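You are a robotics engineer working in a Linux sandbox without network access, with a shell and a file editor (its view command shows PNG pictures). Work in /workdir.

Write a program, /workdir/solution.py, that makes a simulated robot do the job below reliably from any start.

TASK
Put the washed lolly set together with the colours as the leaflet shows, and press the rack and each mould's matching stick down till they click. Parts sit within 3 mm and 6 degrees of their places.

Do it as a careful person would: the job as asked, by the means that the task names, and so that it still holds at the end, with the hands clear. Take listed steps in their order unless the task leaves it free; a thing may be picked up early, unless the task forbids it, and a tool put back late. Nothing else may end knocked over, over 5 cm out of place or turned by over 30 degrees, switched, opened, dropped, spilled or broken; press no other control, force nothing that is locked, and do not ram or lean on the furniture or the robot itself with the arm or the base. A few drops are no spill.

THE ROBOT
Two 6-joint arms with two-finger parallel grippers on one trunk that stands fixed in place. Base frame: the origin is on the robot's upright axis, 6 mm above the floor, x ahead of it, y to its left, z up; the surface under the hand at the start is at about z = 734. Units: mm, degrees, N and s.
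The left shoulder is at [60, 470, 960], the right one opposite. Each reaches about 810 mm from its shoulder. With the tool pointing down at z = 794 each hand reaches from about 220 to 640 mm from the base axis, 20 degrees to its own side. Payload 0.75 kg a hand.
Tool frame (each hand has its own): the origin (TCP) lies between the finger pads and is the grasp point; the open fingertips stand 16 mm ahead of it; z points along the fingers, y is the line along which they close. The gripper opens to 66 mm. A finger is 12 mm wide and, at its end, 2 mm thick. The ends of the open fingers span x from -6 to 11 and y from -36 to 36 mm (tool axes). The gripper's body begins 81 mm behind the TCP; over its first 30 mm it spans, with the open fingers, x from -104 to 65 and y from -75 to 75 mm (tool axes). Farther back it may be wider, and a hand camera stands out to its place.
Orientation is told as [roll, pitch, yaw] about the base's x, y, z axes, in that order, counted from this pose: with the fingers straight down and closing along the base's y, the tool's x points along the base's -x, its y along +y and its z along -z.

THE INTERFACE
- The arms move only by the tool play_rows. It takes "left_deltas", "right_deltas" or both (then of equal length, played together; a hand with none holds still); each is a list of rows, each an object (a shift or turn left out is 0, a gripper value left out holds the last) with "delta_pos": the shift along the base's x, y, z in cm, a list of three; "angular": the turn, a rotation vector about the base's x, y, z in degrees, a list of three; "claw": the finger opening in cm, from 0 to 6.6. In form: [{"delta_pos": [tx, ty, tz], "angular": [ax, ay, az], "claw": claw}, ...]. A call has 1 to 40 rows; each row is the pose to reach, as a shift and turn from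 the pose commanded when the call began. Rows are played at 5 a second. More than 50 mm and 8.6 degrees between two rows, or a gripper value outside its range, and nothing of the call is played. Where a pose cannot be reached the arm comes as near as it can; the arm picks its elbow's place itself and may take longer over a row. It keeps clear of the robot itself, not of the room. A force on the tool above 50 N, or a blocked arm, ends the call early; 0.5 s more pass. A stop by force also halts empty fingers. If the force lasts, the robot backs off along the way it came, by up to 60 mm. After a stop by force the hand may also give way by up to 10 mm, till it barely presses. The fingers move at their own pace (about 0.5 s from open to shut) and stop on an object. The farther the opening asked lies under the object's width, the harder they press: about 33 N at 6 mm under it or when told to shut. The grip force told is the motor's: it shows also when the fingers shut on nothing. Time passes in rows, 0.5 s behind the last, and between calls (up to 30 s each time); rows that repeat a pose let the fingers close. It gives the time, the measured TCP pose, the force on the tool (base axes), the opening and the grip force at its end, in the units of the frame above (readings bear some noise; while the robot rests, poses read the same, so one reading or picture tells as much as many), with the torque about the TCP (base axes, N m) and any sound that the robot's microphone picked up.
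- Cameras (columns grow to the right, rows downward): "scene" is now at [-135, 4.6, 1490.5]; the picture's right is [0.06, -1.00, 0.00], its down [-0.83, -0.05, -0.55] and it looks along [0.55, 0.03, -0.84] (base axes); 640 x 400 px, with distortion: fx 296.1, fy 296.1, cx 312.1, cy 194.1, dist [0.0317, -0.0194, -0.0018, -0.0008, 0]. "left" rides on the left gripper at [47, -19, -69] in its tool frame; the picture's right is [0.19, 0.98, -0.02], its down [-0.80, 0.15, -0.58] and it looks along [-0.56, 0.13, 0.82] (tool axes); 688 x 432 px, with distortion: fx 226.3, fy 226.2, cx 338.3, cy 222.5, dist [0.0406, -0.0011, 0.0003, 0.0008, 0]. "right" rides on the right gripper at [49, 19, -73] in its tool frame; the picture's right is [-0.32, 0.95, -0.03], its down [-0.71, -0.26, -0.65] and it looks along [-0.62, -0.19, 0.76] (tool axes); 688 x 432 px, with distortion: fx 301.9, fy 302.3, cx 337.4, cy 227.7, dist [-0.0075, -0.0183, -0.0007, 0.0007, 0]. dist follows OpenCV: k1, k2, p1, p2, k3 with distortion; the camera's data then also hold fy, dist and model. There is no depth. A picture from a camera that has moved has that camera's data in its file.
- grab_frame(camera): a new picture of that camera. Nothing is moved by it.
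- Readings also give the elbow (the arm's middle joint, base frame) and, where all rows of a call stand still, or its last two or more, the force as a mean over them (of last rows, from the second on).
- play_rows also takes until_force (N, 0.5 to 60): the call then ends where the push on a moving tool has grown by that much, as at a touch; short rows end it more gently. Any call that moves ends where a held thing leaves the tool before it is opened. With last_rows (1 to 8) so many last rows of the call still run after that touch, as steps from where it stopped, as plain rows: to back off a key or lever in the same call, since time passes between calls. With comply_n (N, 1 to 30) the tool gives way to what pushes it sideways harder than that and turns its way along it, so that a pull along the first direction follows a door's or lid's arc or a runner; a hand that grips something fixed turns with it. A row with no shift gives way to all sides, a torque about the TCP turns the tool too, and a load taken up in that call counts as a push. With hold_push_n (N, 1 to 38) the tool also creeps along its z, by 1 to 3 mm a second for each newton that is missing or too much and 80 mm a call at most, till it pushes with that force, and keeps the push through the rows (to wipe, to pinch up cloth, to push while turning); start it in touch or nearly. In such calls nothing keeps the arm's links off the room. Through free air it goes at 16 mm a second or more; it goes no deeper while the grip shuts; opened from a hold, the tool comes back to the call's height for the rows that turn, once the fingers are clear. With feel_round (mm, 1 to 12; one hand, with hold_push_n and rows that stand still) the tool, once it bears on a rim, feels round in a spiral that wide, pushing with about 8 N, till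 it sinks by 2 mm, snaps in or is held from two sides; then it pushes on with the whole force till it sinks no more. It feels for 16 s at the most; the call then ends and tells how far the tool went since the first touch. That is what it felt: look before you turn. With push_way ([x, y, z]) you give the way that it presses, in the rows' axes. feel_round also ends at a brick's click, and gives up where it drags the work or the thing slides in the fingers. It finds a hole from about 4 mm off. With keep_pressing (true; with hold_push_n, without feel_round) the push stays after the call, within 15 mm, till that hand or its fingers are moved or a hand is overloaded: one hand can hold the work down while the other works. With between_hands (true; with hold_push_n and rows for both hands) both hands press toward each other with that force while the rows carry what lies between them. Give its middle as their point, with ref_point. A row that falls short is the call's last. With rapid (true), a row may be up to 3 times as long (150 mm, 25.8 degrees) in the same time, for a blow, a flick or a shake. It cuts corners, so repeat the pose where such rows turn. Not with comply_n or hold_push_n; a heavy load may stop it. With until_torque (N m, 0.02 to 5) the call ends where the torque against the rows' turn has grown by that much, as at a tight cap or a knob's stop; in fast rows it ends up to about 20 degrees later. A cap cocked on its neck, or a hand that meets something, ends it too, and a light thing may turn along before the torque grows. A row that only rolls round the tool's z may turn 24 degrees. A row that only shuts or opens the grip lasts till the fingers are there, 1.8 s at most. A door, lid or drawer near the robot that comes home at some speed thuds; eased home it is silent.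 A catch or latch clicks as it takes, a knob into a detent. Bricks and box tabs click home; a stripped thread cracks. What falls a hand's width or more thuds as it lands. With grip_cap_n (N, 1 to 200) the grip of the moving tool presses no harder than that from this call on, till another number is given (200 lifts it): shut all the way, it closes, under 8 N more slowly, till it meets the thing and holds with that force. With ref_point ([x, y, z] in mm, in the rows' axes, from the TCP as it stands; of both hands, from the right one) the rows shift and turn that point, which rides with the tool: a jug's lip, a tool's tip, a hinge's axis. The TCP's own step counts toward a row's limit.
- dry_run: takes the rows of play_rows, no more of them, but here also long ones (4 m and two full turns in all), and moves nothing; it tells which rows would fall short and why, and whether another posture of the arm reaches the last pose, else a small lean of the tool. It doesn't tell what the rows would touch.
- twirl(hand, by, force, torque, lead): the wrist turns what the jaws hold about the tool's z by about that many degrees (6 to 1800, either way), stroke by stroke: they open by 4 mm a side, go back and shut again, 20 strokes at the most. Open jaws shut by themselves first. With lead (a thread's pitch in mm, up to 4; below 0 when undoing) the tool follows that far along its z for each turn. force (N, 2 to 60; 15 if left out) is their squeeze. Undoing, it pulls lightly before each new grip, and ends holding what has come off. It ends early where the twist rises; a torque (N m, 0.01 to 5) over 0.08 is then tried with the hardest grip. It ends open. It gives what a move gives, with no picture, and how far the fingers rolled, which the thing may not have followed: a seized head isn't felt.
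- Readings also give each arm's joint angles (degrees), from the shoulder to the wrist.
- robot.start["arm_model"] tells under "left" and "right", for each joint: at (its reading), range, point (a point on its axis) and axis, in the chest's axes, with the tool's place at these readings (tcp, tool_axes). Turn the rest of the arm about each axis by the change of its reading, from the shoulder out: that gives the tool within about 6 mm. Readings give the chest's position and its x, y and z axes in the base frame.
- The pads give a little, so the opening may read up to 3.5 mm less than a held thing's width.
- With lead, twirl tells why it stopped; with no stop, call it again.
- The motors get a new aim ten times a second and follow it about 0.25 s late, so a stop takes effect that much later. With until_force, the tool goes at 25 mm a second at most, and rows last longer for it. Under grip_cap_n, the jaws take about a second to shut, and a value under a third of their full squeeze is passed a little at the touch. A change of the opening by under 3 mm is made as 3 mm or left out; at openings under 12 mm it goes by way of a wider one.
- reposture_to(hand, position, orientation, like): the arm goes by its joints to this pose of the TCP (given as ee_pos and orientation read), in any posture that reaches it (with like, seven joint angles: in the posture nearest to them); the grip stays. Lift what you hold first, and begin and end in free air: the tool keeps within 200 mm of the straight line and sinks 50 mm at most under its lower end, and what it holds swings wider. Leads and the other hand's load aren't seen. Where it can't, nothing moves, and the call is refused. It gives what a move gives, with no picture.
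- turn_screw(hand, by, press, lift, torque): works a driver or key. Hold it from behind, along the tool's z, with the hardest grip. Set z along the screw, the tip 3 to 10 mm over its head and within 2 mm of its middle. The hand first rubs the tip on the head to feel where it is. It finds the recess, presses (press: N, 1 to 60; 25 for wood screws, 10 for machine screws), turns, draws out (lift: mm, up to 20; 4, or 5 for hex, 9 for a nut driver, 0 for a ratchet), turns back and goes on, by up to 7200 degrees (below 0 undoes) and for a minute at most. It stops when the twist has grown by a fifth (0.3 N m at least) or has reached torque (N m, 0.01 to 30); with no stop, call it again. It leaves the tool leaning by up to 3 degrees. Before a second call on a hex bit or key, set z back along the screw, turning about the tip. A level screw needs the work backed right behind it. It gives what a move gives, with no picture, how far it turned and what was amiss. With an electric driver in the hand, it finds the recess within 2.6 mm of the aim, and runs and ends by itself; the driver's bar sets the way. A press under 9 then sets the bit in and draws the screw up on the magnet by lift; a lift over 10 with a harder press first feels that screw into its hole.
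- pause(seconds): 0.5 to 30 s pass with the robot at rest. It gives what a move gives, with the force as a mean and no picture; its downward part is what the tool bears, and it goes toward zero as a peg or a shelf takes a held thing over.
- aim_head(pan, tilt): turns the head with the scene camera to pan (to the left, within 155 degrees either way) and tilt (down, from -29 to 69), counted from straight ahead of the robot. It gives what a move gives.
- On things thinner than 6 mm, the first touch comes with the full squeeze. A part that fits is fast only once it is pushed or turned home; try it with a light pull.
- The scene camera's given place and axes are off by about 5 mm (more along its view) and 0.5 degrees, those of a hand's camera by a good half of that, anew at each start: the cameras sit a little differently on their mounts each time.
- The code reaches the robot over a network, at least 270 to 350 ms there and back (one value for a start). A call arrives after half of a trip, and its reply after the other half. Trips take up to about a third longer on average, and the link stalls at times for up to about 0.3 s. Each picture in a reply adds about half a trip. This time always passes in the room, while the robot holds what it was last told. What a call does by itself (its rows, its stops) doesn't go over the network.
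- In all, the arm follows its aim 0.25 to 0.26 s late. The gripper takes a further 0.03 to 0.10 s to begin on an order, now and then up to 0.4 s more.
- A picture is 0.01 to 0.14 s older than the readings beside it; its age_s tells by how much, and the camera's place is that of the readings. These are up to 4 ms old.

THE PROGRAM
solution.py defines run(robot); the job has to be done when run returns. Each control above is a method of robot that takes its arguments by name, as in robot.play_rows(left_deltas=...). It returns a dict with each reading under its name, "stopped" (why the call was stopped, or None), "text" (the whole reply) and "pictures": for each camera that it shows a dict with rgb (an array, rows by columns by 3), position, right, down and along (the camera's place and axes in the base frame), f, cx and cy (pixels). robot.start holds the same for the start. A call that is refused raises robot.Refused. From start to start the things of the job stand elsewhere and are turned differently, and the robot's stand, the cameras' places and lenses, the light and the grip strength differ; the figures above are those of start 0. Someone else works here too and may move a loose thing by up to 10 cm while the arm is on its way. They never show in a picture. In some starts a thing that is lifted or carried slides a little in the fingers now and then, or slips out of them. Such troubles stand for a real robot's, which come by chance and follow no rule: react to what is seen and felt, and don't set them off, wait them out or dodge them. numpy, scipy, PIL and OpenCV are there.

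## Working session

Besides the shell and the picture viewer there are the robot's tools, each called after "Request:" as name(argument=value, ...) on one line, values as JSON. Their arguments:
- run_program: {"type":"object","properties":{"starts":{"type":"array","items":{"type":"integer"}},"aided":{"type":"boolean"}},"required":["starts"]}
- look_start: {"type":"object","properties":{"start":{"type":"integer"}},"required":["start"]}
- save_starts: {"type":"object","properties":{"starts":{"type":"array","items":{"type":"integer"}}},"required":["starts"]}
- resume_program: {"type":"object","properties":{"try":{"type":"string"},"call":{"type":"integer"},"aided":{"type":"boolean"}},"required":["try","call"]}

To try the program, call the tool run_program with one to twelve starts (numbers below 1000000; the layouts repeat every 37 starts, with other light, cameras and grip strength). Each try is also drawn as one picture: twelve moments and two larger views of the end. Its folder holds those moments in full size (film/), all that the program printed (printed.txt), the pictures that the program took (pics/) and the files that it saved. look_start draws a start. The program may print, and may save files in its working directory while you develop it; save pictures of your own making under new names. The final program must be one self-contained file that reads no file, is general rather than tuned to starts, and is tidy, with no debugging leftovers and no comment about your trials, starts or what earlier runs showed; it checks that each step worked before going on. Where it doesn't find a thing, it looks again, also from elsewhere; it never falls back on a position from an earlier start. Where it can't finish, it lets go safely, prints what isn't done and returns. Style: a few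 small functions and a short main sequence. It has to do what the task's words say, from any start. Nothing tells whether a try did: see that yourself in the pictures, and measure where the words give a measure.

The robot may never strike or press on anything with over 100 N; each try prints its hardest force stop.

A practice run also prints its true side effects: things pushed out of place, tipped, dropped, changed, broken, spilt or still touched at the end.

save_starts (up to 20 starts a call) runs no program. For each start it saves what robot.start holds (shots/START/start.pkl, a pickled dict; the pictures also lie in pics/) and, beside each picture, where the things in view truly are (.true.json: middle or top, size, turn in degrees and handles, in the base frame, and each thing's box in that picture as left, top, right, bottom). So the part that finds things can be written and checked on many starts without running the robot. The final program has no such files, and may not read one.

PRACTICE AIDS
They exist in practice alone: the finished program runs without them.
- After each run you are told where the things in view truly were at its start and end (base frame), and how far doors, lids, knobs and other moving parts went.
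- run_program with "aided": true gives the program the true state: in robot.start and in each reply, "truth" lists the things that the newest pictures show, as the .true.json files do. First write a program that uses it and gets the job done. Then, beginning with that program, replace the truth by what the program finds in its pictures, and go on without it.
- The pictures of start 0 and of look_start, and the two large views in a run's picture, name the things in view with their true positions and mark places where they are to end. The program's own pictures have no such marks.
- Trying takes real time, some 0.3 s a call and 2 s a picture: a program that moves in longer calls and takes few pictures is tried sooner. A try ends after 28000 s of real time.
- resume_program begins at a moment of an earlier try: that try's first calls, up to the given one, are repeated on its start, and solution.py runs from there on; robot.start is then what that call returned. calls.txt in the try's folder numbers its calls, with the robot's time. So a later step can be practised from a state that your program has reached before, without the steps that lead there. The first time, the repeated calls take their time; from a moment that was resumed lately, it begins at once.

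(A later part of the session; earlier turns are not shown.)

```bash
cd /workdir && cat src/e_arm.py
```

```text
class Mishap(Exception):
    """A step did not work out."""


def eased(rows):
    return (1 - np.cos(np.arange(1, rows + 1) / rows * np.pi)) / 2


def between(start, end, shares):
    """Poses at these shares of the straight way from one pose to another."""
    return start @ twist(np.outer(shares, untwist(inv(start) @ end)))


class Arm:
    """One arm. Its readings are off by constant errors, and its joints trail their aim by their friction's slack."""

    STIFFNESS = np.array([2500, 4800, 4200, 1000, 1500, 500])  # N mm for a degree of each joint

    def __init__(self, robot, name):
        self.robot, self.name, self.side = robot, name, 1 if name == "left" else -1
        self.errors = np.zeros((3, 6))  # of the joints, of the camera's mount, of the arm's foot
        self.other = self.load = self.hold = self.grasp = None  # hold is the pose of the load in the tool's frame
        self.clicks, self.balance = 0, 1
        self.note(robot.start)
        self.mount = inv(self.read) @ View(robot.start["pictures"][name]).pose
        self.sight = frame(self.mount[:3, 3], (12, 0, FINGERTIP) - self.mount[:3, 3], X)  # past the open fingers
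        self.rest = frame((310, 470 * self.side, 1060), -Z, -X)
        self.claw = 66
        self.restart()

    def restart(self):
        """Takes up the aim of an arm that stands where it was stopped; its joints sag a little from that aim."""
        self.aim, self.falling = tool_pose(self.side, self.joints - (0, 1.05, .3, 0, 0, 0)), np.zeros(6, bool)

    def note(self, reply):
        self.read = shift(*reply[self.name + "_ee_pos"])
        self.read[:3, :3] = Rotation.from_euler("xyz", reply[self.name + "_orientation"], True).as_matrix() * (-1, 1, -1)
        self.width, self.force = reply[self.name + "_gripper_width"], np.array(reply[self.name + "_contact_force"])
        self.joints = joint_angles(self.side, self.read)
        if self.load:
            self.load.pose = self.pose @ self.hold

    def foot(self):
        return shift(*shoulder(self.side)) @ twist(self.errors[2]) @ shift(*-shoulder(self.side))

    def joints_for(self, pose):
        return joint_angles(self.side, inv(self.foot()) @ pose) - self.errors[0]

    def pose_for(self, joints):
        return self.foot() @ tool_pose(self.side, joints + self.errors[0])

    def eye_for(self, joints):
        return self.pose_for(joints) @ self.mount @ twist(self.errors[1])

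    @property
    def pose(self):
        return self.pose_for(self.joints)

    def balls(self, joints=None, width=None):
        """Balls that fill the arm as it stands, or at other joint angles and openings."""
        joints = self.joints if joints is None else joints
        elbow, _, tool = (self.foot() @ link for link in links(self.side, joints + self.errors[0]))
        forearm = moved_balls(elbow, np.array([(0, 0, z, 38.) for z in range(0, FOREARM, 45)]))
        upper_arm = forearm[..., :1, :] + np.c_[.2:1:.2] * (np.r_[shoulder(self.side), 55] - forearm[..., :1, :])
        hand = moved_balls(tool, hand_balls(max(self.width, self.claw) if width is None else width))
        return np.concatenate([hand, forearm, upper_arm], -2)

    def bodies(self):
        return [ball[:3] + ball[3] * BALL for ball in self.balls()]

    def look(self):
        return self.aligned(self.picture())

    def picture(self):
        view = View(self.robot.grab_frame(camera=self.name)["pictures"][self.name])
        view.joints, view.width = joint_angles(self.side, view.pose @ inv(self.mount)), self.width
        return view.behind(self.other.bodies())

    def aligned(self, view):
        """A picture of this hand with the camera's true pose and the fingers masked."""
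        view.pose, view.balance = self.eye_for(view.joints), self.balance
        return view.behind(moved(self.pose_for(view.joints), finger_bodies(view.width)))

    def play(self, aims):
        """Commands these poses, with more between them where a row would be too long."""
        counts = [int(np.divide(apart(*pair), (46, 8)).max()) + 1 for pair in zip([self.aim, *aims], aims)]
        aims = np.concatenate([between(start, end, np.arange(1, count + 1) / count)
                               for start, end, count in zip([self.aim, *aims], aims, counts)])
        for part in np.array_split(aims, (len(aims) + 39) // 40):
            rows = [{"delta_pos": list((aim - self.aim)[:3, 3] / 10), "angular": list(untwist(aim @ inv(self.aim))[3:]),
                     "claw": min(self.claw, 66) / 10} for aim in part]
            try:
                reply = self.robot.play_rows(**{self.name + "_deltas": rows})
            except self.robot.Refused as refusal:
                raise Mishap(f"the {self.name} arm refuses: {refusal}")
            self.note(reply)
            self.aim = part[-1]
            self.clicks += reply["text"].count("snap") - reply["text"].count("pop")
            for arm in (self, self.other) if reply["stopped"] else ():
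                arm.note(reply)
                arm.restart()
            if reply["stopped"] or "out of reach" in reply["text"]:
                raise Mishap(f"the {self.name} arm stopped: {reply['stopped'] or 'out of reach'}")
            if self.load and self.width < 2.5:
                raise Mishap(f"the {self.load.name} has slipped out")

    def slack(self, joints):
        """How far each joint's aim has to turn back before the joint follows."""
        reach = norm((links(self.side, joints)[1][:3, 3] - shoulder(self.side))[:2])
        return np.array([.22, .0046 * reach, .85, .2, .4, .15])

    def reckon(self, lag):
        """Takes the joints' aim to be off by this lag, so that further moves make up for it."""
        self.aim = tool_pose(self.side, joint_angles(self.side, self.aim) + lag)

    def follow(self, path, touching=False):
        """Moves through these joint angles, aiming beyond them by each joint's slack."""
        if np.isnan(path).any():
            raise Mishap(f"the {self.name} arm is too short")
        aims, last = [], self.joints
        for joints in path:
            going = np.abs(joints - last) > .03
            self.falling, last = np.where(going, joints < last, self.falling), np.where(going, joints, last)
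            aims.append(joints - self.falling * self.slack(joints))
        self.play(tool_pose(self.side, aims + aims[-1:]))
        if not touching:
            if apart(self.pose, self.pose_for(path[-1]))[0] > 9: print('  LAG', self.name, self.pose[:3, 3] - self.pose_for(path[-1])[:3, 3], len(path), self.force, REC.n)  # dev
            held_up = apart(self.pose, self.pose_for(path[-1]))[0] > 20 or self.force[2] > 13
            self.reckon((self.joints - path[-1]) / (2 if held_up else 1))
            if held_up:
                raise Mishap(f"the {self.name} arm is held up")

    def swing(self, route, pace=1.0, touching=False):
        """Moves along a route of joint angles at a steady pace of the tool."""
        poses = tool_pose(self.side, route)
        rows = np.cumsum([0] + [np.divide(apart(*pair), (26, 4.6)).max() + 1e-3 for pair in zip(poses, poses[1:])])
        steps = rows[-1] * eased(int(rows[-1] / pace) + 2)
        self.follow(np.array([np.interp(steps, rows, angles) for angles in route.T]).T, touching)

    def slide(self, goal, pace=12, touching=False):
        """Moves the tool straight to a pose, by about `pace` mm a row."""
        rows = int(np.multiply(apart(self.pose, goal), (1, 4)).max() / pace) + 1
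        self.follow(self.joints_for(between(self.pose, goal, eased(rows))), touching)

    def settle(self, goal, within, point=np.eye(4)):
        """Nudges the joints until a point that rides with the tool is at its goal; shuns turning stiff joints back."""
        def error(joints):
            pose = self.pose_for(joints) @ point
            return np.r_[(pose - goal)[:3, 3], untwist(pose @ inv(goal))[3:]] / within

        lag = np.zeros(6)
        for count in range(12):
            joints, miss = self.joints, error(self.joints)
            if apart(self.pose_for(joints + lag), self.pose)[0] > 14:
                self.reckon(-lag)
                raise Mishap(f"something is in the {self.name} hand's way")
            if norm(miss) < 1 + (count / 5) ** 2:
                return
            slopes = np.array([error(joints + nudge) - miss for nudge in NUDGES[1:]]) * 100
            cost = np.full(6, .5)
            for _ in range(3):
                step = -np.linalg.solve(slopes @ slopes.T + np.diag(cost), slopes @ miss)
                cost[((step < 0) != self.falling) & (np.abs(step) < .2 * self.slack(joints))] = 1e4
            self.follow([joints + .85 * step])
            lag += self.joints - joints - .85 * step

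    def press(self, goal):
        """Pushes straight down to a pose, harder and harder where it sticks, until a click; then eases off."""
        self.falling, force, clicks = self.joints_for(goal) < self.joints_for(shift(z=10) @ goal), 0, self.clicks
        slack = self.falling * self.slack(self.joints)
        while self.clicks <= clicks and force < 46 and norm(self.force) < 43:
            height = (self.pose - goal)[2, 3]
            aim = self.joints_for(shift(z=max(height - 5, -2)) @ goal) - slack
            lever = (tool_pose(self.side, self.joints + NUDGES[1:]) - self.read)[:, 2, 3] / np.radians(.01)
            self.play([tool_pose(self.side, aim - lever * force / self.STIFFNESS)] * 2)
            print('   push', force, (self.pose - goal)[:3, 3], self.force.round())  # dev
            force += 4 * ((self.pose - goal)[2, 3] > height - 1.5)
        self.play([tool_pose(self.side, self.joints - slack)])

    def grip(self, claw):
        self.claw = claw
        self.play([self.aim] * 2)


# ---------------------------------------------------------------- what stands on the table, and ways around it
```

```bash
cd /workdir && cat src/f_bench.py
```

```text
class Part:
    """A piece of the set; `match` tells how surely it was seen at its pose."""

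    def __init__(self, kind, pose, colour=None, match=1.0):
        self.kind, self.shape, self.name = kind, kind.shape, kind.name
        self.pose, self.colour, self.match = pose, colour, match
        self.base = self.seat = None  # the part that it belongs on, and its pose in that part's frame
        self.placed, self.to_press, self.clicks_before = False, bool(kind.crown), 0
        self.tried = 0  # what each grasp costs more since one like it has been tried

    def homes(self):
        return self.base.pose @ self.seat @ turn(Z, [0, 180])

    def points(self):
        return moved(self.pose, self.shape.points)

    def middle(self):
        return moved(self.pose, self.shape.middle)

    def miss(self):
        """How far the part's rim lies from where it belongs, as a shift and a turn."""
        rim = shift(z=self.shape.points[self.kind.top.wanted, 2].min())
        return untwist(inv(nearest_turn(self.homes()[0], self.pose) @ rim) @ self.pose @ rim)

    def visible_shape(self):
        return self.kind.top if self.base and norm(self.miss()[:3]) < 14 else self.shape


class Bench:
    """The arms, the parts of the set, the table's height, and points on everything else that stands there."""

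    DECK = np.array([200, 900, 833])  # upper front corner of the robot's own body

    def __init__(self, robot):
        self.robot, self.arms = robot, (Arm(robot, "left"), Arm(robot, "right"))
        self.arms[0].other, self.arms[1].other = self.arms[::-1]
        self.table, self.scale, self.balance, self.parts, self.block = 738, 1.0, 1, [], np.zeros((0, 3))
        self.clutter, self.spread = cKDTree(self.block), None  # spread: the corners of the area where the parts lay

    def overview(self):
        view = View(self.robot.grab_frame(camera="scene")["pictures"]["scene"], self.balance)
        return view.behind(self.arms[0].bodies() + self.arms[1].bodies())

    def points(self, without=()):
        return np.vstack([self.block] + [part.points() for part in self.found(without)])

    def screen(self):
        """Points on the sticks' block, as far as it stands so high that it hides things."""
        return self.block[self.block[:, 2] > self.table + 36]

    def found(self, without=()):
        return [part for part in self.parts if part.pose is not None and part not in without]

    def clicks(self):
        return sum(arm.clicks for arm in self.arms)

    def clicked(self, part):
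        """Whether a part has clicked, if it has to; a click since its turn began is its own."""
        part.to_press &= self.clicks() <= part.clicks_before
        return not part.to_press

    def holder(self, part):
        return next((arm for arm in self.arms if arm.load is part), None)

    def update(self, part, pose):
        """Notes where a part has been seen; what is fixed to the rack goes with it."""
        part.pose, part.match = pose if part.pose is None else nearest_turn(pose, part.pose), 1.0
        if self.holder(part):
            self.holder(part).hold = inv(self.holder(part).pose) @ part.pose
        if part is self.rack and part.placed:
            self.stand.pose = part.pose @ inv(part.seat)
            for other in self.parts:
                if other.placed and other.base is part:
                    other.pose = other.homes()[0]

    def feared(self, places):
        """How far places lie from where unseen things may stand: tall ones behind the parts, and at first low ones."""
        x, y, z = np.moveaxis(places - self.table * Z, -1, 0)
        gaps = np.maximum((630 - y ** 2 / 1500 - x) / np.hypot(1, y / 750), z - 305)
        if self.spread is None:
            return np.minimum(gaps, np.maximum(z - 125, 240 - x))
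        near, mapped = gaps < 80, np.vstack([self.spread, shoulder(1), shoulder(-1)])
        gaps[near] = np.max([gaps[near], 35 - outside(mapped, places[near]), 140 - z[near]], 0)
        return gaps

    def gaps(self, balls, without=()):
        """Gaps of each ball: to the parts, the table and the robot's body; to the clutter; to what is feared."""
        centres, radii = balls[..., :3], balls[..., 3]
        known, clutter = (tree.query(centres, distance_upper_bound=80)[0]
                          for tree in (cKDTree(self.points(without)), self.clutter))
        known = np.min([known, centres[..., 2] - self.table, norm((centres - self.DECK).clip(0), axis=-1) - 25], 0)
        return np.array([known, clutter, self.feared(centres)]) - radii


def route_gaps(bench, arm, route):
    """Places of the balls of the arm and its load at each step of a route, and their gaps to each kind of obstacle."""
    balls = arm.balls(route)
    if arm.load:
        core = arm.load.shape.core
        balls = np.concatenate([balls, moved_balls(arm.pose_for(route) @ arm.hold, np.insert(core, 3, 2, 1))], 1)
    return balls[..., :3], np.array([*bench.gaps(balls, [arm.load]), gaps_between(balls, arm.other.balls()) - 10])


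def shortfall(bench, arm, route):
    """The share of its margin that a route lacks at worst; near the ends a ball may keep as close as it is there."""
    places, gaps = route_gaps(bench, arm, route)
    margins = np.minimum(*(gaps[:, [end]] - 3 + .15 * norm(places - places[end], axis=-1) for end in (0, -1)))
    return ((margins.clip(max=20) - gaps) / margins.clip(8, 20)).max()


# what is added to the joint angles half way: first the arm is raised more and more, then it swerves in all ways
DETOURS = np.vstack([np.outer((0, 5, 10, 18, 28, 40), (0, -1, 0, 0, 0, 0)),
                     np.random.default_rng(0).normal((0, -.5, 0, 0, 0, 0), (1, 1, 1, 2, 2, 2), (90, 6)) * np.c_[6:24:.2]])


def clear_route(bench, arm, pose):
    """Joint angles on a way to this tool pose that keeps clear of everything; None if there is none."""
    direct = arm.joints + np.outer(np.r_[0, eased(40)], arm.joints_for(pose) - arm.joints)
    least, best = .4, None
    for detour in DETOURS if np.isfinite(direct).all() else ():
        route = direct + np.outer(np.sin(np.linspace(0, np.pi, len(direct))), detour)
        route = route.clip(np.minimum(direct, JOINT_LOW), np.maximum(direct, JOINT_HIGH))
        if (lack := shortfall(bench, arm, route)) < least:
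            least, best = lack, route
        if least <= 0:
            break
    if least > 0: print('  ROUTE', arm.name, round(least, 2), REC.n); dump(f'route{REC.n}', bench=bench, arm=arm, pose=pose)  # dev
    return best


def travel(bench, arm, *poses):
    """Takes the tool through free air to the first of these poses that it can; an empty other hand makes way."""
    for pose in poses:
        route = clear_route(bench, arm, pose)
        if not arm.other.load and (route is None or gap_between(arm.balls(route[-1]), arm.other.balls()) < 15):
            way = clear_route(bench, arm.other, arm.other.rest)
            if way is not None:
                arm.other.swing(way)
                route = clear_route(bench, arm, pose)
        if route is not None:
            return arm.swing(route)
    raise Mishap(f"the {arm.name} arm finds no free way")


def withdraw(bench):
    for arm in bench.arms:
        travel(bench, arm, arm.rest)


# ---------------------------------------------------------------- looking

SIGHTS = combined(turn(Z, np.arange(0, 360, 30)), turn(Y, [168, 152, 136, 120]), turn(Z, np.arange(0, 360, 30)))


def viewpoints(bench, arm, target, distance, sights=SIGHTS):
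    """Joint angles in free air at which the camera sees the target beside its fingers, and the lines of sight."""
    lines = sights[:, :3, 2]
    screened = cKDTree(bench.screen()).query(target - lines[:, None] * np.c_[24:200:6])[0].min(1) < 12
    for farther in range(0, 121, 40):
        joints = arm.joints_for(shift(*target) @ sights @ shift(z=-distance - farther) @ inv(arm.sight))
        good = (leeway(joints) > 6) & ~screened
        if good.any():
            balls = arm.balls(joints[good], 66)
            from_other = gap_between(balls, arm.other.balls()) if arm.other.load else np.inf
            good[good] = (bench.gaps(balls).min((0, 2)) > 22) & (from_other > 30)
        if good.any():
            break
    return joints[good], lines[good]


def look_around(bench, arm, target, distance, count):
    """Views of a place from different sides, as far as the arm finds any."""
    (joints, lines), views = viewpoints(bench, arm, target, distance), []
    arm.claw = 66
    while len(joints) and len(views) < count:
        costs = norm(joints - arm.joints, axis=1) + 150 * lines[:, 2]
        travel(bench, arm, *arm.pose_for(joints[np.argsort(costs)[:4]]))
        views.append(arm.look())
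        fresh = lines @ unit(target - views[-1].pose[:3, 3]) < np.cos(np.radians(24))
        joints, lines = joints[fresh], lines[fresh]
    return views


def varied_pictures(bench, arm, target, distance, count):
    """Pictures of a place in postures that differ much, taken in the order that turns the wrist least."""
    joints = viewpoints(bench, arm, target, distance)[0]
    joints = joints[(leeway(joints) > 12) & (np.abs(joints[:, 5] - 50) < 110) & (np.abs(joints[:, 3]) < 70)]
    spread, chosen = joints / joints.std(0), [0]
    while len(chosen) <= min(count, len(joints)):
        chosen.append(cdist(spread, spread[chosen[1:] or chosen]).min(1).argmax())
    for goal in sorted(joints[chosen[1:]], key=lambda angles: angles[5]):
        travel(bench, arm, arm.pose_for(goal))
        yield arm.picture()


def survey_pictures(bench, arm):
    """Pictures from a zigzag path over the table on this arm's side of the middle."""
    steps = np.arange(300, 730, 60)
    for i, x in enumerate([*steps, *steps[::-1]]):
        place = shift(x, bench.middle + arm.side * ((330 if i < len(steps) else 140) + 55 * (-1) ** i), bench.table)
        heading = np.degrees(np.arctan2(*(place[:3, 3] - shoulder(arm.side))[1::-1]))
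        sights = turn(Z, heading) @ turn(Y, np.arange(176, 125, -4)) @ turn(Z, .7 * heading)
        for joints in viewpoints(bench, arm, place[:3, 3], 330, sights)[0][:1]:
            travel(bench, arm, arm.pose_for(joints))
            yield arm.picture()


def rack_sightings(bench, arm, pictures, rack):
    """Joint angles, and the pose before the camera that a rack of the usual size would have, for each picture of it."""
    shape = Shape(RACK, seen_above=4)
    for view in map(arm.aligned, pictures):
        if view.shows(moved(rack, shape.core)).mean() > .7:
            guess, = flat_guesses([view], shape, bench.table, 1)
            pose, match = fit([view], shape, nearest_turn(guess, rack), None, (8, 5, 3, 2, 1.4, 1, 1), 3 * FREE)
            if match > .78 and apart(pose, rack)[0] < 70:
                yield view.joints, inv(view.pose) @ pose


def nearest_turn(pose, other):
    """The pose or its half turn, whichever lies nearer to the other; all parts look the same both ways."""
    return pose if pose[:3, 0] @ other[:3, 0] > 0 else pose @ turn(Z, 180)


def calibrate(bench, sightings, rack):
    """Finds the arms' errors, the set's scale and the rack's pose that make all sightings of the rack agree."""
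    usual = np.tile([1, 1, 1, 3, 2, 3, 2, 2, 4, .2, .2, .2, 2.5, 2.5, .5, .3, .3, .01], 2)

    def misses(values):
        pose, misses = rack @ shift(*values[:3]) @ turn(Z, values[3]), []
        for arm, errors, seen in zip(bench.arms, values[5:].reshape(2, 3, 6), sightings):
            arm.errors, (joints, poses) = errors, map(np.array, zip(*seen))
            poses[:, :3, 3] *= 1 + values[4] / 100
            misses += [untwist(miss) * (5, 5, 5, 20, 20, 20) for miss in inv(pose) @ arm.eye_for(joints) @ poses]
        return np.array(misses)

    values, sound = np.zeros(41), slice(None)
    for _ in range(2):
        values = least_squares(lambda values: np.r_[misses(values)[sound].ravel(), values[5:] / usual], values,
                               loss="soft_l1", f_scale=3).x
        sound = norm(misses(values), axis=1) < 12
    print('CAL', [len(s) for s in sightings], (~sound).sum(), misses(values)[sound].std(0), values[:5])  # dev
    if sound.mean() < .7:
        misses(0 * values)
        raise Mishap("the pictures of the rack don't agree")
    bench.scale, bench.table = 1 + values[4] / 100, rack[2, 3] + values[2]
    return rack @ shift(*values[:3]) @ turn(Z, values[3])


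def spot_rack(bench):
    """The rack's rough pose and the head camera's view of it; the head turns until it shows."""
    for pan in (20, -20, 0, 0):
        view = bench.overview()
        rack, match = find_flat([view], Shape(RACK, seen_above=4), bench.table, FLAT + (20, 20, 60, 0, 0, 0))
        if match > .75:
            ray = (rack - view.pose)[:3, 3]
            return shift(*ray * (bench.table - rack[2, 3]) / ray[2]) @ rack, view
        bench.robot.aim_head(pan=pan, tilt=55)
    raise Mishap("the rack is not in sight")


def first_looks(bench, arm, rack):
    """One hand's pictures of the table and of the rack, and its sightings of the rack in them."""
    pictures = list(survey_pictures(bench, arm))
    for distance in (295, 345, 320):
        pictures += varied_pictures(bench, arm, rack[:3, 3], distance, 8)
        sightings = list(rack_sightings(bench, arm, pictures, rack))
        if len(sightings) >= 8:
            break
    travel(bench, arm, arm.rest)
    if len(sightings) < 4:
        raise Mishap(f"the {arm.name} hand's camera doesn't make out the rack")
    return pictures, sightings


def take_bearings(bench):
    """Calibrates both arms on the rack; gives the rack's pose and views of the whole table."""
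    withdraw(bench)
    rack, view = spot_rack(bench)
    bench.middle = rack[1, 3]
    pictures, sightings = zip(*[first_looks(bench, arm, rack) for arm in bench.arms])
    rack = calibrate(bench, sightings, rack)
    plate = moved(rack, lattice(range(-80, 81, 10), (-54, -6, 6, 54), [5]).reshape(-1, 3) * bench.scale)
    bench.balance = white_balance([view], plate)
    for arm, views in zip(bench.arms, pictures):
        arm.balance = white_balance(map(arm.aligned, views), plate)
    return rack, [arm.aligned(view) for arm, views in zip(bench.arms, pictures) for view in views]
```

```bash
cd /workdir && cat src/h_grasp.py
```

```text
# ---------------------------------------------------------------- grasping and carrying

APPROACH = twist(np.outer([0, -12, -25, -60], np.r_[Z, 0, 0, 0]))  # the hand's way in to a grasp, backwards
SPARE = 13  # by this much the fingers open wider than what they take
HANDING = 12  # cost of handing a part over


def grips(point, rolls, tilts, depth, cost, widest, ideal=0, seats=False, gives=False):
    """Grasps of a point, rolled about the part's axis and tilted from it; with their costs and what they are good for."""
    return [(shift(*point) @ turn(Z, roll) @ turn(Y, 180 + tilt) @ shift(-PAD, 0, depth - FINGERTIP),
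             cost + (0 if ideal is None else ((abs(tilt) - ideal) / 20) ** 2), seats and abs(tilt) <= 50, gives, widest)
            for roll in rolls for tilt in tilts]


def span(shape, grasp):
    """Width of what a grasp has between the fingers."""
    x, y, z = moved(inv(grasp), shape.points).T
    return 2 * np.abs(y[(np.abs(x - PAD) < 8 - z / 5) & (np.abs(y) < 33) & (np.abs(z) < FINGERTIP)]).max(initial=0)


class Kind:
    """A kind of part: its shape, its grasps, and the attitudes in which it can be put down."""

    def __init__(self, name, shape, grasps=(), top=None, rise=0, crown=0, rests=np.eye(4)):
        self.name, self.shape, self.rests = name, shape, combined(turn(Z, np.arange(0, 360, 45)), rests)
        self.top = top or shape  # what shows of it when it is seated
        self.rise, self.crown = rise, crown  # how far over its seat it is free; at which height it is pressed home
        table = [(*row, width) for *row, widest in grasps if (width := span(shape, row[0])) < widest]
        self.grasps, self.costs, self.seats, self.gives, self.widths = map(np.array, zip(*table)) if table else [None] * 5


def rack_kind(s):
    tabs = [grips((x * s, 0, 16), (90, 270), range(-50, 51, 5), 7, 0, 53, seats=True, gives=True) for x in (-103, 103)]
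    return Kind("rack", Shape(RACK, s, 4), sum(tabs, []), rise=30, crown=5 * s)


def mould_kind(s):
    grasps = []
    for roll in np.add.outer((0, 180), (-30, -15, 0, 15, 30, 75, 90, 105)).ravel():
        skew = 3 * np.sin(np.radians(roll)) ** 2 + 10 * abs(np.sin(np.radians(2 * roll)))
        grasps += grips((0, 0, 64.5 * s), [roll], range(-80, 81, 10), 5.5, skew, 58, seats=True)
        if roll % 90 == 0:
            grasps += grips((0, 0, 33 * s), [roll], range(60, 301, 15), 8, skew + 3, 58, None, gives=True)
    return Kind("mould", Shape(MOULD, s), grasps, Shape(MOULD, s, 58), 84 * s, rests=turn(X, [0, 85, -85]))


def stick_kind(s):
    grasps = []
    for roll in range(0, 360, 20):
        skew = 8 * abs(np.sin(np.radians(roll)))
        grasps += grips((0, 0, 19 * s), [roll], range(-100, 101, 10), 9, skew, 26 * s, seats=roll % 180 == 0)
        grasps += grips((0, 0, 14 * s), [roll], range(-90, 91, 10), 3.5, skew + 4, 26 * s)
        for z, depth, cost in ((-18, 7, .5), (-28, 7, 0), (-40, 7, 2), (-23, 4, 5), (-45, 4, 7)):
            grasps += grips((0, 0, z * s), [roll], range(-165, 166, 15), depth, cost, 10, 100, gives=True)
    rests = [*turn(X, [112, -112]), *turn(Y, [120, -120, 65, -65, 30, -30])]
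    return Kind("stick", Shape(STICK, s), grasps, Shape(STICK, s, 2), 68 * s, 35.8 * s, rests)


def strain(joints):
    """Cost of a posture: it grows near the joints' limits."""
    room = leeway(joints)
    return np.where(room > 0, 40 / (np.abs(room) + 4), np.inf)


def reach_costs(bench, arm, poses, widths, lift, without=()):
    """Cost of coming in to each tool pose with open fingers, and of lifting from there; infinite where it can't."""
    joints = arm.joints_for(np.concatenate([poses @ APPROACH[:, None], [shift(*lift) @ poses]]))
    costs = strain(joints).max(0)
    good = np.isfinite(costs)
    if good.any():
        balls = arm.balls(joints[:-1, good], widths[good] + SPARE)
        known, *others = bench.gaps(balls, without).min(1)
        bulk = 35 + 4 * balls[0, 0, :, 3].clip(max=25)
        costs[good] += np.where(known > -1, bulk / (np.abs(known + 1) + 1), np.inf).max(1)
        costs[good] += 1.5 * (8 - np.min(others, (0, 2))).clip(0)
    return costs


def lift_of(part):
    """The way out for a part: along its own axis where it stands in something, else straight up."""
    return (part.pose[:3, 2] if part.pose[2, 2] > .8 else Z) * 60


def picking_costs(bench, arm, part):
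    """Cost of each grasp of a part as it lies."""
    kind = part.kind
    return reach_costs(bench, arm, part.pose @ kind.grasps, kind.widths, lift_of(part)) + kind.costs + part.tried


def placing_costs(bench, arm, part, goals, grasps, widths):
    """Cost of bringing a part to each of the goals with each of the grasps."""
    poses = combined(goals, grasps)
    costs = reach_costs(bench, arm, poses, np.tile(widths, len(goals)) - SPARE / 2, part.kind.rise * Z, [part])
    costs += 2 * np.nan_to_num(32 - arm.joints_for(poses)[:, 2]).clip(0)  # a stretched arm can't correct its aim
    return costs.reshape(len(goals), -1)


def seating_costs(bench, arm, part):
    """Cost of seating a part with each of its grasps."""
    kind, costs = part.kind, np.full(len(part.kind.grasps), np.inf)
    costs[kind.seats] = placing_costs(bench, arm, part, part.homes(), kind.grasps[kind.seats], kind.widths[kind.seats]).min(0)
    return costs + kind.costs


def onward_costs(bench, arm, part):
    """Cost of getting a part from each grasp to its seat: directly, by the other hand, or by way of it and back."""
    own, other = seating_costs(bench, arm, part), seating_costs(bench, arm.other, part)
    there, and_back = HANDING * np.where(part.kind.gives, [[1], [2.5]], [[3], [2]])
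    return np.min([own, there + other.min(), and_back + own.min()], 0)


def plan_meeting(bench, giver, part, grasp, width):
    """Cost of handing over a part that is held by this grasp, its pose for that, and the taker's grasp."""
    taker, kind, best = giver.other, part.kind, (np.inf, None, None)
    poses = combined(shift(410, 0, bench.table + 195), ATTITUDES, turn(Z, [0, 180]), shift(*-part.shape.middle))
    giving = giver.joints_for(poses @ grasp @ APPROACH[::3, None])
    onward = onward_costs(bench, taker, part) + kind.costs / 2 + part.tried
    hand = moved_balls(grasp, hand_balls(width + SPARE))
    room = gap_between(moved_balls(kind.grasps @ APPROACH[:, None], hand_balls(kind.widths + SPARE)), hand).min(0)
    onward += np.where(room > 6, 25 / np.maximum(room - 5, 1), np.inf)
    for index in np.argsort(onward)[:min(4, np.isfinite(onward).sum())]:
        taking = taker.joints_for(poses @ kind.grasps[index] @ APPROACH[::3, None])
        costs = onward[index] + sum(strain(joints).max(0) + norm(np.nan_to_num(joints[0] - arm.joints), axis=1) / 100
                                    for arm, joints in ((giver, giving), (taker, taking)))
        for i in np.argsort(costs)[:40]:
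            if costs[i] >= best[0]:
                break
            balls = np.concatenate([giver.balls(giving[:, i], 66), taker.balls(taking[:, i], 66)])
            if np.min(bench.gaps(balls, [part])) > 20:
                best = costs[i], poses[i], index
    return best


def cheapest(bench, costs):
    """The least of the costs that this function gives for each arm, with that arm and its index."""
    table = np.array([costs(arm) for arm in bench.arms])
    return table.min(), bench.arms[table.min(1).argmin()], table.min(0).argmin()


def take(bench, arm, part, index):
    """Closes the fingers on a part, and checks on the way in that it is still there."""
    grasp, width, giver = part.kind.grasps[index], part.kind.widths[index], bench.holder(part)
    arm.claw, views = width + SPARE, [giver.look()] if giver else []
    part.tried += 6 * np.exp(-np.square((part.kind.grasps - grasp) * (2, 2, 2, .05)).sum((1, 2)))
    travel(bench, arm, part.pose @ grasp @ APPROACH[-1])
    for stage, within in ((APPROACH[-2], 3), (APPROACH[0], 1.3)):
        views.append(arm.look())
        confirm(bench, part, *((views, FREE) if giver else (views[-1:], FLAT)))
        arm.slide(part.pose @ grasp @ stage, 9)
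        arm.settle(part.pose @ grasp @ stage, within * np.repeat((1, 1.5), 3))
    arm.grip(0)
    slip, rolls = untwist(inv(arm.pose) @ part.pose @ grasp), np.arange(-45, 46, 5) * bool(part.colour)
    widths = np.array([span(part.shape, rolled) for rolled in turn(Z, rolls) @ grasp])
    best = np.argmin((np.abs(widths - arm.width - 2) - 2).clip(0) + np.abs(rolls) / 20)  # the pads may have turned it
    print('  shut', arm.name, part.name, arm.width, round(width, 1), rolls[best], slip, REC.n, REC.t)  # dev
    if not max(widths[best] - 7, 3) < arm.width < min(widths[best] + 3, width + 6):
        part.match = 0
        raise Mishap(f"the fingers have missed the {part.name}")
    arm.load, arm.grasp = part, index
    arm.hold = twist(slip * (1, 0, 1, 0, 1, 0)) @ inv(turn(Z, rolls[best]) @ grasp)


def let_go(arm):
    arm.load = None
    arm.grip(arm.width + .8 * SPARE)
    back_off(arm)


def back_off(arm):
    """Draws an empty hand back along its fingers, and a loaded one up, as far as the arm can."""
    goal = shift(*lift_of(arm.load)) @ arm.pose if arm.load else arm.pose @ APPROACH[-1]
    poses = between(arm.pose, goal, np.linspace(0, 1, 7))
    for pose in poses[np.cumprod(leeway(arm.joints_for(poses)) > -2, dtype=bool)][-1:]:
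        arm.slide(pose)


def hand_over(bench, giver, part):
    cost, pose, index = plan_meeting(bench, giver, part, inv(giver.hold), giver.width)
    if cost == np.inf:
        raise Mishap(f"the {part.name} can't be handed over")
    print(' meet', round(cost, 1), index, pose[:3, 2])  # dev
    travel(bench, giver, pose @ inv(giver.hold))
    take(bench, giver.other, part, index)
    let_go(giver)


def resting_places(bench, arm, part):
    """Poses in which an arm can put a part down on the table, out of the stand's way; and how cramped it is there."""
    spots = lattice(range(330, 620, 20), range(-400, 401, 20), [bench.table + 15]).reshape(-1, 3)
    way = np.vstack([bench.stand.points(), bench.rack.points(), moved(WORKPLACE, bench.stand.shape.points)])
    room = np.min([cKDTree(bench.points([part])).query(spots)[0], bench.clutter.query(spots)[0], outside(way, spots)], 0)
    costs = (20 + norm(part.points() - part.middle(), axis=1).max() - room).clip(0)
    costs += (outside(bench.spread, spots) + 30).clip(0) ** 2 / 60 + norm(spots - part.middle(), axis=1) / 30
    costs += (norm((spots - shoulder(arm.side))[:, :2], axis=1) - 620).clip(0) / 2
    rests = part.kind.rests @ shift(*-part.shape.middle)
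    rests[:, 2, 3] -= moved(rests, part.shape.points)[..., 2].min(1) + 14
    return combined([shift(*spot) for spot in spots[np.argsort(costs)[:5]]], rests), costs.min() / 2


def shifting_costs(bench, arm, part):
    """Cost of putting a part aside, for the few grasps that pick it up best."""
    few, costs = np.argsort(picking_costs(bench, arm, part))[:12], np.full(len(part.kind.grasps), np.inf)
    goals, cramp = resting_places(bench, arm, part)
    costs[few] = placing_costs(bench, arm, part, goals, part.kind.grasps[few], part.kind.widths[few]).min(0) + cramp
    return costs


def set_aside(bench, part):
    """Puts a part, from the table or from the hand, down on a free spot."""
    locate(bench, part)
    if not bench.holder(part):
        pick_up(bench, part, shifting_costs)
    arm = bench.holder(part)
    goal = easiest(bench, arm, resting_places(bench, arm, part)[0])
    travel(bench, arm, shift(z=part.kind.rise) @ goal @ inv(arm.hold))
    arm.slide(shift(z=10) @ goal @ inv(arm.hold))
    arm.slide(goal @ inv(arm.hold), 4, touching=True)
    let_go(arm)
    part.match = part.tried = 0


def pick_up(bench, part, onward):
    """Lifts a part with the hand and the grasp that cost least, counting what is to follow."""
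    cost, arm, index = cheapest(bench, lambda arm: picking_costs(bench, arm, part) + onward(bench, arm, part))
    print(' pick', part.name, arm.name, round(cost, 1), index, (part.pose @ part.kind.grasps[index])[:3, 2:].T.ravel())  # dev
    if cost == np.inf:
        part.match = 0
        raise Mishap(f"the {part.name} is out of the hands' reach")
    take(bench, arm, part, index)
    back_off(arm)


def easiest(bench, arm, goals):
    """The goal to which the arm can best bring its load as it holds it."""
    costs = placing_costs(bench, arm, arm.load, goals, inv(arm.hold), [arm.width])[:, 0]
    if costs.min() == np.inf:
        arm.grasp = None
        raise Mishap(f"the {arm.load.name} can't be put down as it is held")
    return goals[np.argmin(costs + moved(goals, arm.load.shape.middle[None])[:, 0, 2] / 5)]
```

```bash
cd /workdir && cat src/g_find.py; cat dev.py; cat t7.py; cat off.py; cat ed.py; cat lg.py
```

```text
# ---------------------------------------------------------------- finding the parts and reading the leaflet

WHOLE_TABLE = (190, -620, 700), (810, 620, 870)


def candidates(bench, views, colour, low, high):
    """What may be moulds or sticks of about this colour within a box."""
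    sure = set()
    for spot in colour_spots(views, colour, (*low[:2], max(low[2], bench.table)), high, 12):
        near = best_views(views, spot + NEARBY, 6, colour)
        upright = shift(*spot[:2], bench.table) @ turn(Z, [0, 90, 45, 135])
        (pose, match), kind = find_near(near, bench.mould.shape, colour, spot, upright), bench.mould
        if match < .75:
            stick = find_near(near, bench.stick.shape, colour, spot, [])
            if stick[1] > match:
                (pose, match), kind = stick, bench.stick
        if match > .35 and moved(pose, kind.shape.middle)[2] > bench.table - 15:
            hue = hue_at(near, moved(pose, kind.shape.core), colour)
            yield Part(kind, pose, colour._replace(hue=hue), match)
            sure |= {kind} if match > .75 and abs(hue_gap(hue, colour)) < .6 else set()
        if len(sure) == 2:
            return


def find_parts(bench, views):
    """The likeliest mould and stick of each colour, by kind and colour name."""
    seen, parts = [], {}
    found = [part for colour in COLOURS.values() for part in candidates(bench, views, colour, *WHOLE_TABLE)]
    for part in sorted(found, key=lambda part: -part.match):
        if all(norm(part.middle() - other.middle()) > 20 for other in seen):
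            seen.append(part)
    for kind in (bench.mould, bench.stick):
        alike = [part for part in seen if part.kind is kind]
        costs = [[min(hue_gap(part.colour.hue, colour) ** 2 / 6 - part.match, 0) for part in alike]
                 for colour in COLOURS.values()]
        chosen = {row: alike[i] for row, i in zip(*linear_sum_assignment(costs)) if costs[row][i] < 0}
        for row, (name, colour) in enumerate(COLOURS.items()):
            parts[kind, name] = chosen.get(row, Part(kind, None, colour, 0))
            parts[kind, name].name = f"{name} {kind.name}"
    print('other', [(p.kind.name, round(p.colour.hue), round(float(p.match), 2)) for p in seen if p not in parts.values()][:3])  # dev
    return parts


def find_block(bench, views):
    """Points on the block for the sticks, whichever face it lies on; none if there is no such block."""
    views, found = [view.behind([bench.stand.points(), bench.rack.points()]) for view in views], [(np.zeros((0, 3)), .65)]
    for size in BLOCK_SIZES:
        shape = Shape(box(*size), bench.scale)
        pose, match = find_flat(views, shape, bench.table + (size[2] - 5) * bench.scale)
        found.append((moved(pose, shape.points + np.sign(shape.points) * (2, 2, 0)), match))
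    print('block', [round(match, 2) for _, match in found[1:]])  # dev
    return best_match(found)[0]


def pieces(points):
    """The points in groups that lie close together."""
    cells = np.unique(points // 50, axis=0, return_inverse=True)[1].ravel()
    return [points[cells == cell] for cell in set(cells)]


def map_clutter(bench, views):
    """Puts what is seen on the table in the place of what was feared there; behind the parts it stays feared."""
    points = relief(views, bench.table)
    points = points[(points[:, 2] > bench.table + 8) & (outside(bench.stand.points(), points) > 0)]
    points = points[cKDTree(bench.points()).query(points)[0] > 11]
    points = points[cKDTree(points).query(points, 10)[0][:, -1] < 10]
    walls = (points - np.arange(0, 250, 6)[:, None, None] * Z).reshape(-1, 3)
    bench.clutter = cKDTree(np.unique(walls[walls[:, 2] > bench.table].round(), axis=0))
    bench.spread = bench.points()[ConvexHull(bench.points()[:, :2]).vertices]


def colour_blots(view, colour, cells):
    """Middles of the patches of a colour on a plane, counted in its cells."""
    _, _, stats, middles = cv2.connectedComponentsWithStats(np.uint8(view.likeness(colour, view.pixels(cells)) > .15))
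    return middles[1:][stats[1:, 4] > 12]


def leaflet_readings(view, cells):
    """Orders in which six patches on a plane, one of each colour, form two even rows of three."""
    blots, grid = [colour_blots(view, colour, cells) for colour in COLOURS.values()], np.multiply(HOLES, (1, -1)) / 60
    for last in blots[-1]:
        near = [some[np.argsort(norm(some - last, axis=1))[:2]] for some in blots[:-1]]
        for six in map(np.array, itertools.product(*near, [last])):
            rows = np.argsort(six[:, 1]).reshape(2, 3)
            order = np.take_along_axis(rows, np.argsort(six[rows, 0]), 1).ravel()
            places = six[order] - six.mean(0)
            axes = np.linalg.pinv(grid) @ places
            pitch = axes[0, 0]
            if 6 < pitch < 26 and np.abs(axes / pitch - np.eye(2)).max() < .45 and (grid @ axes - places).std() < .05 * pitch:
                yield tuple(list(COLOURS)[i] for i in order)


def read_leaflet(bench, views):
    """The colours of the six holes, back row first and from the left, as the leaflet behind the stand shows them."""
    foot = bench.stand.pose[:3, 3] + 190 * X
    cells = foot + lattice([0], np.arange(350, -350, -1.5), np.arange(180, -40, -1.5))[0].transpose(1, 0, 2)
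    votes = Counter()
    for some in itertools.chain([views], (look_around(bench, arm, foot + (0, -80, 50), 330, 3) for arm in bench.arms)):
        votes.update(order for view in some for order in set(leaflet_readings(view, cells)))
        print('leaflet', votes)  # dev
        for order, count in votes.most_common(1):
            if count >= max(2, .7 * sum(votes.values())):
                return order
    raise Mishap("the leaflet can't be read")


def among_parts(bench, views, part):
    """The views with the sight barred by the other moulds and sticks, and by the block."""
    bodies = [moved(other.pose, other.shape.core[half]) for other in bench.found([part]) if other.colour
              for half in (other.shape.core[:, 2] < -8, other.shape.core[:, 2] >= -8)]
    return [view.behind(bodies + pieces(bench.screen())) for view in views]


def confirm(bench, part, views, freedom=FLAT):
    """Corrects the pose of a part that should be about where it is thought to be."""
    shape = part.visible_shape()
    pose, match = refit(among_parts(bench, views, part), shape, part.pose, part.colour, freedom)
    print('  see', part.name, len(views), round(match, 2), untwist(inv(part.pose) @ pose), REC.n); dump(f'see{REC.n}{part.kind.name}', views=among_parts(bench, views, part), shape=shape, start=part.pose, pose=pose, colour=part.colour, freedom=freedom)  # dev
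    if match < (.38 if np.less(apart(pose, part.pose), (3, 6)).all() else .6):
        part.match = 0
        raise Mishap(f"the {part.name} is not where it was")
    bench.update(part, pose)


def recognise(bench, part, views, place, span):
    """Pose and match of what looks most like the part about a place."""
    views, best = among_parts(bench, views, part), (part.pose, 0.0)
    if not views:
        return best
    if not part.colour:
        return best_match(find_flat(views, part.shape, level, FREE) for level in (bench.table, part.pose[2, 3]))
    if part.pose is not None:
        best = refit(views, part.visible_shape(), part.pose, part.colour, fine=1)
    others = candidates(bench, views, part.colour, place - (span, span, 90), place + (span, span, 90))
    while best[1] < .72 and (seen := next(others, None)):
        if seen.kind is part.kind and abs(hue_gap(seen.colour.hue, part.colour)) < .9:
            best = best_match([best, (seen.pose, seen.match)])
    return best


def likely_places(bench, part):
    """Where to look for a part and how far round: where it was, then wherever something like it shows on the table."""
    if part.pose is not None:
        yield from ((part.middle(), 70), (part.middle(), 190))
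    views = [arm.aligned(view) for arm in bench.arms if not arm.load for view in survey_pictures(bench, arm)]
    if part.colour:
        seen = candidates(bench, among_parts(bench, views, part), part.colour, *WHOLE_TABLE)
        for other in sorted(seen, key=lambda other: hue_gap(other.colour.hue, part.colour) ** 2 / 6 - other.match)[:3]:
            yield other.middle(), 70
    else:
        yield recognise(bench, part, views, None, None)[0][:3, 3], 70


def search(bench, part):
    """Looks for a part from several sides, at one place after the other."""
    for place, span in likely_places(bench, part):
        if not bench.holder(part):
            place = np.r_[place[:2], bench.table + 30]
            place[2] += 50 * (bench.rack.placed and outside(bench.rack.points(), place) < 0)
        arm = min((arm for arm in bench.arms if not arm.load), key=lambda arm: norm(shoulder(arm.side) - place))
        if arm.other.load is not part and gap_between(np.array([[*place, 150]]), arm.other.balls()) < 0:
            travel(bench, arm.other, arm.other.rest)
        views = look_around(bench, arm, place, span + (125 if part.colour else 195), 3 if span < 100 else 4)
        pose, match = recognise(bench, part, views, place, span)
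        print('  search', part.name, place, len(views), round(match, 2), pose if pose is None else pose[:3, 2:].T.ravel(), REC.n); dump(f'see{REC.n}{part.kind.name}', views=among_parts(bench, views, part), shape=part.shape, start=part.pose, pose=pose, colour=part.colour)  # dev
        expected = part.pose is not None and apart(pose, part.pose)[0] < 15
        if match > (.58 if part.colour else .8) - .08 * expected:
            return bench.update(part, pose)
    raise Mishap(f"the {part.name} can't be found")


def locate(bench, *parts):
    """Looks for those of the parts about whose place there is doubt."""
    for part in parts:
        if part.match < .7:
            search(bench, part)



# ---- development harness
import pickle as _pk, sys as _sys, time as _time, traceback as _tb, zlib as _zl
class Recorder:
    def __init__(s,robot):
        s._r=robot; s.start=robot.start; s.Refused=robot.Refused; s.f=open('rec.pkl','wb'); s.n=0; s.t=0; s.k=0; s.truth={}; s._put('start',{},robot.start)
    def _put(s,name,kw,r):
        if isinstance(r,dict):
            s.t=r.get('t',s.t)
            for t in r.get('truth',[]): s.truth[t['name']]=t
            r=dict(r); r['pictures']={c:{k:v for k,v in p.items() if k!='rgb'} for c,p in r['pictures'].items()}
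        _pk.dump((name,kw,r,s.n),s.f); s.f.flush()
    def __getattr__(s,name):
        def call(**kw):
            s.n+=1; s.k+=name=='grab_frame'
            if s.t>MAXT: raise SystemError('too long')
            try: r=getattr(s._r,name)(**kw)
            except s.Refused as e:
                s._put(name,kw,str(e)); print('REFUSED',name,e); raise
            s._put(name,kw,r)
            if name not in('grab_frame','dry_run'):
                extra=[l for l in r['text'].split('\n') if not l.startswith(('left_','right_','chest','head','t:','stops so')) and 'joints allow' not in l]
                if extra or r['stopped']: print(f'   [{s.n} t{s.t}]',r['stopped'],extra)
            return r
        return call
MAXT=2600
_vinit=View.__init__
def _vi(s,picture,balance=1):
    _vinit(s,picture,balance); s.k=REC.k; s.n=REC.n; s.meta={k:v for k,v in picture.items() if k!='rgb'}
View.__init__=_vi
View.__getstate__=lambda s:{**s.__dict__,'image':None,'tints':{},'free':cv2.imencode('.png',s.free)[1].tobytes()}
def _vc(s):
    v=View.__new__(View); v.__dict__.update(s.__dict__); return v
View.__copy__=_vc
Shape.__getstate__=lambda s:s.args
_sinit=Shape.__init__
def _si(s,lofts,scale=1.0,seen_above=-np.inf):
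    _sinit(s,lofts,scale,seen_above); s.args=(([n for n in('RACK','STAND','MOULD','STICK') if globals()[n] is lofts]+[0])[0],scale,seen_above)
Shape.__init__=_si
class _P(_pk.Pickler):
    def persistent_id(s,o):
        if isinstance(o,Recorder): return ('robot',)
        if isinstance(o,type) and o.__name__ in ('View','Arm','Bench','Part','Shape','Loft','Kind','Colour'): return ('class',o.__name__)
        if isinstance(o,cKDTree): return ('tree',_zl.compress(np.int16(o.data.round()).tobytes()))
def dump(name,**kw):
    with open(name+'.pkl','wb') as f: _P(f).dump(kw)
_run=run
def run(robot):
    global REC
    np.set_printoptions(precision=1,suppress=True,linewidth=200)
    out=_sys.stdout; _sys.stdout=open('log.txt','w',buffering=1); t=_time.time(); c=_time.process_time()
    REC=Recorder(robot)
    try: _run(REC)
    except Exception: _tb.print_exc(file=_sys.stdout); print('CRASH',_tb.format_exc()[-100:],file=out)
    finally: _sys.stdout.close(); _sys.stdout=out
    L=open('log.txt').read()
    print('MB',__import__('resource').getrusage(0).ru_maxrss//1024,'real %.0f cpu %.0f mishaps %d'%(_time.time()-t,_time.process_time()-c,L.count('^MISHAP')), L[-150:].split('\n')[-2])
# offline planner check: python t7.py run...
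from off import *
def first(run): return load(run,min((os.path.basename(f)[:-4] for f in glob.glob(rundir(run)+'/at[1-9]*.pkl')),key=lambda n:int(n[2:])))['bench']
def fresh(b):
    K={'rack':rack_kind(b.scale),'mould':mould_kind(b.scale),'stick':stick_kind(b.scale)}
    for p in b.parts[1:]: p.kind=K[p.kind.name]
    b.mould,b.stick=K['mould'],K['stick']; return b
if __name__=='__main__':
  for run in sys.argv[1:]:
    b=fresh(first(run)); t=time.time()
    def aside(p):
        c,a,i=cheapest(b,lambda a:picking_costs(b,a,p)+shifting_costs(b,a,p)); G,cr=resting_places(b,a,p); p.pose=G[0]; return f"{a.name[0].upper()}{c:.0f}/{cr:.0f}{p.middle()[:2].round()}"
    def show(p):
        if p.pose is None: return p.name[0]+'?'
        c,a,i=cheapest(b,lambda a:picking_costs(b,a,p)+onward_costs(b,a,p)); return f"{p.name[0]}{a.name[0].upper()}{c:.0f}{'g'*int(p.kind.gives[i])}"
    o=[run]+['ON:'+p.name+aside(p) for p in b.found([b.stand,b.rack]) if min(outside(x.points(),p.points()).min() for x in (b.stand,b.rack))<-2]+[show(b.rack)]
    b.rack.placed=True; b.rack.pose=nearest_turn(b.rack.homes()[0],WORKPLACE); b.update(b.rack,b.rack.pose)
    for row in (list(b.moulds),list(b.sticks)):
        while row:
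            pl=len(row)%3==0 and plan_drag(b)
            if pl:
                o.append(f"[{pl[0][-1,0,3]:.0f},{pl[0][-1,1,3]:.0f} {' '.join(p.name for p in pl[1])}]")
                for p in pl[1]:
                    o.append(aside(p))
                b.update(b.rack,pl[0][-1]@b.rack.seat)
            row.sort(key=lambda p:awkwardness(b,p)+8*(p.seat[1,3]<0)); p=row.pop(0); o.append(show(p)+'f'*int(p.seat[1,3]<0)); p.placed=True; p.pose=p.homes()[0]
        o.append('|')
    print(' '.join(o),round(time.time()-t),flush=True)
import pickle,sys,glob,os,time
from tools import *
for f in sorted(glob.glob('/workdir/src/*.py')): exec(compile(open(f).read(),f,'exec'))
np.set_printoptions(precision=2,suppress=True,linewidth=220)
def rgb(v): return np.uint8(v.image.clip(0,255))
def draw(v,sh,P,size=300,pad=16):
    pts,_,_,out=sh.outline(moved(inv(P),v.pose[:3,3])); u=v.pixels(moved(P,pts)); ok=(u>0).all(1)&(u<v.free.shape[::-1]).all(1)
    if ok.sum()<2: return np.zeros((size,size,3),'u1')
    c=(u[ok].max(0)+u[ok].min(0))/2; k=size/(np.ptp(u[ok],axis=0).max()+pad)
    A=np.array([[k,0,size/2-k*c[0]],[0,k,size/2-k*c[1]]]); im=cv2.warpAffine(rgb(v),A,(size,size),flags=cv2.INTER_CUBIC)
    for p,o,b in zip(u*k+A[:,2],out,v.shows(moved(P,pts))): cv2.circle(im,tuple(np.round(p*8).clip(-1e5,1e5).astype(int)),6,(128,128,128) if not b else (0,255,255) if o else (255,0,255),-1,cv2.LINE_AA,3)
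    return im
def label(im,t): cv2.putText(im,t,(2,14),0,.45,(255,255,255),1,cv2.LINE_AA); return im
def _vs(s,d):
    f=PICS[d['k']-1]; View.__init__(s,{**d['meta'],'rgb':cv2.imread(f)[...,::-1].copy()}); im=s.image
    s.__dict__.update(d); s.image=im; s.file=f; s.free=cv2.imdecode(np.frombuffer(d['free'],'u1'),-1)
def _vc(s):
    v=View.__new__(View); v.__dict__.update(s.__dict__); return v
View.__setstate__=_vs; View.__copy__=_vc
_SH={}
def _ss(s,a):
    if a not in _SH: _SH[a]=Shape(globals()[a[0]],*a[1:])
    s.__dict__.update(_SH[a].__dict__); s.args=a
Shape.__setstate__=_ss
import zlib
class _U(pickle.Unpickler):
    def persistent_load(s,p):
        if p[0]=='robot': return None
        if p[0]=='class': return globals()[p[1]]
        return cKDTree(np.frombuffer(zlib.decompress(p[1]),'i2').reshape(-1,3))
def rundir(run): return glob.glob('/workdir/runs/'+run.replace('_start','_').replace('_','_start'))[0]
def load(run,name):
    global PICS
    d=rundir(run); PICS=sorted(glob.glob(d+'/pics/*.png'),key=lambda f:int(os.path.basename(f).split('_')[0]))[3:]
    return _U(open(f'{d}/{name}.pkl','rb')).load()
def recs(run):
    f=open(rundir(run)+'/rec.pkl','rb')
    while 1:
        try: yield pickle.load(f)
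        except EOFError: break
_load=load
def load(run,name):
    d=_load(run,name); b=d.get('bench')
    def up(c): return c if not c or len(c)==5 else min(COLOURS.values(),key=lambda k:abs(k.pale-c[2])+abs(k.vivid-c[3]))._replace(hue=c[0])
    if 'colour' in d: d['colour']=up(d['colour'])
    for p in b.parts if b else []: p.colour=up(p.colour); p.__dict__.setdefault('clicks_before',0)
    if b and 'feared' in b.__dict__ or b and not hasattr(b,'spread') or b and any(isinstance(p.tried,list) for p in b.parts):
        if 'feared' not in b.__dict__:
            P=b.clutter.data; f=((P[:,0]-240)%15==0)&((P[:,1]+700)%15==0)&((P[:,2]-863)%15==0)&(P[:,2]>860); b.clutter=cKDTree(P[~f])
        b.__dict__.pop('feared',0); b.spread=b.spread[ConvexHull(b.spread[:,:2]).vertices] if hasattr(b,'spread') else None
        for p in b.parts: p.tried=0
        if hasattr(b,'stick'): b.stick.__dict__.update(stick_kind(b.scale).__dict__); b.mould.__dict__.update(mould_kind(b.scale).__dict__)
    return d
def rep(f,a,b,n=1):
    p='/workdir/src/'+f+'.py' if '.' not in f else f; s=open(p).read(); assert s.count(a)>=1,(f,a); assert n==0 or s.count(a)==n,(f,a,s.count(a)); open(p,'w').write(s.replace(a,b))
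def cut(f,a,b,new):
    p='/workdir/src/'+f+'.py' if '.' not in f else f; s=open(p).read(); i=s.index(a); j=s.index(b,i+1) if b else len(s); open(p,'w').write(s[:i]+new+s[j:])
# python lg.py run [pattern] : prints steps with mishaps (or matching the pattern)
import sys,glob,re
for d in sorted(glob.glob('runs/'+sys.argv[1].replace('_','_start')),key=lambda d:int(d.split('start')[1])):
    L=open(d+'/log.txt').read(); S=L.split('STEP '); print('==',d[5:])
    for s in S:
        if (re.search(sys.argv[2],s.split('\n')[0]) if len(sys.argv)>2 else ('MISHAP' in s or 'Traceback' in s)):
            for l in s.strip().split('\n'):
                if 'MISHAP' in l or "['stops so" in l: continue
                l=re.sub(r'-0\.(?=[ \]])','0',l); l=re.sub(r'(\d)\.(?=[ \]])',r'\1',l); l=re.sub(r' +',' ',l).replace('[ ','[').replace(' ]',']')
                if 'stopped in row' in l and l.startswith(' ['): continue
                print(l[:130])
```

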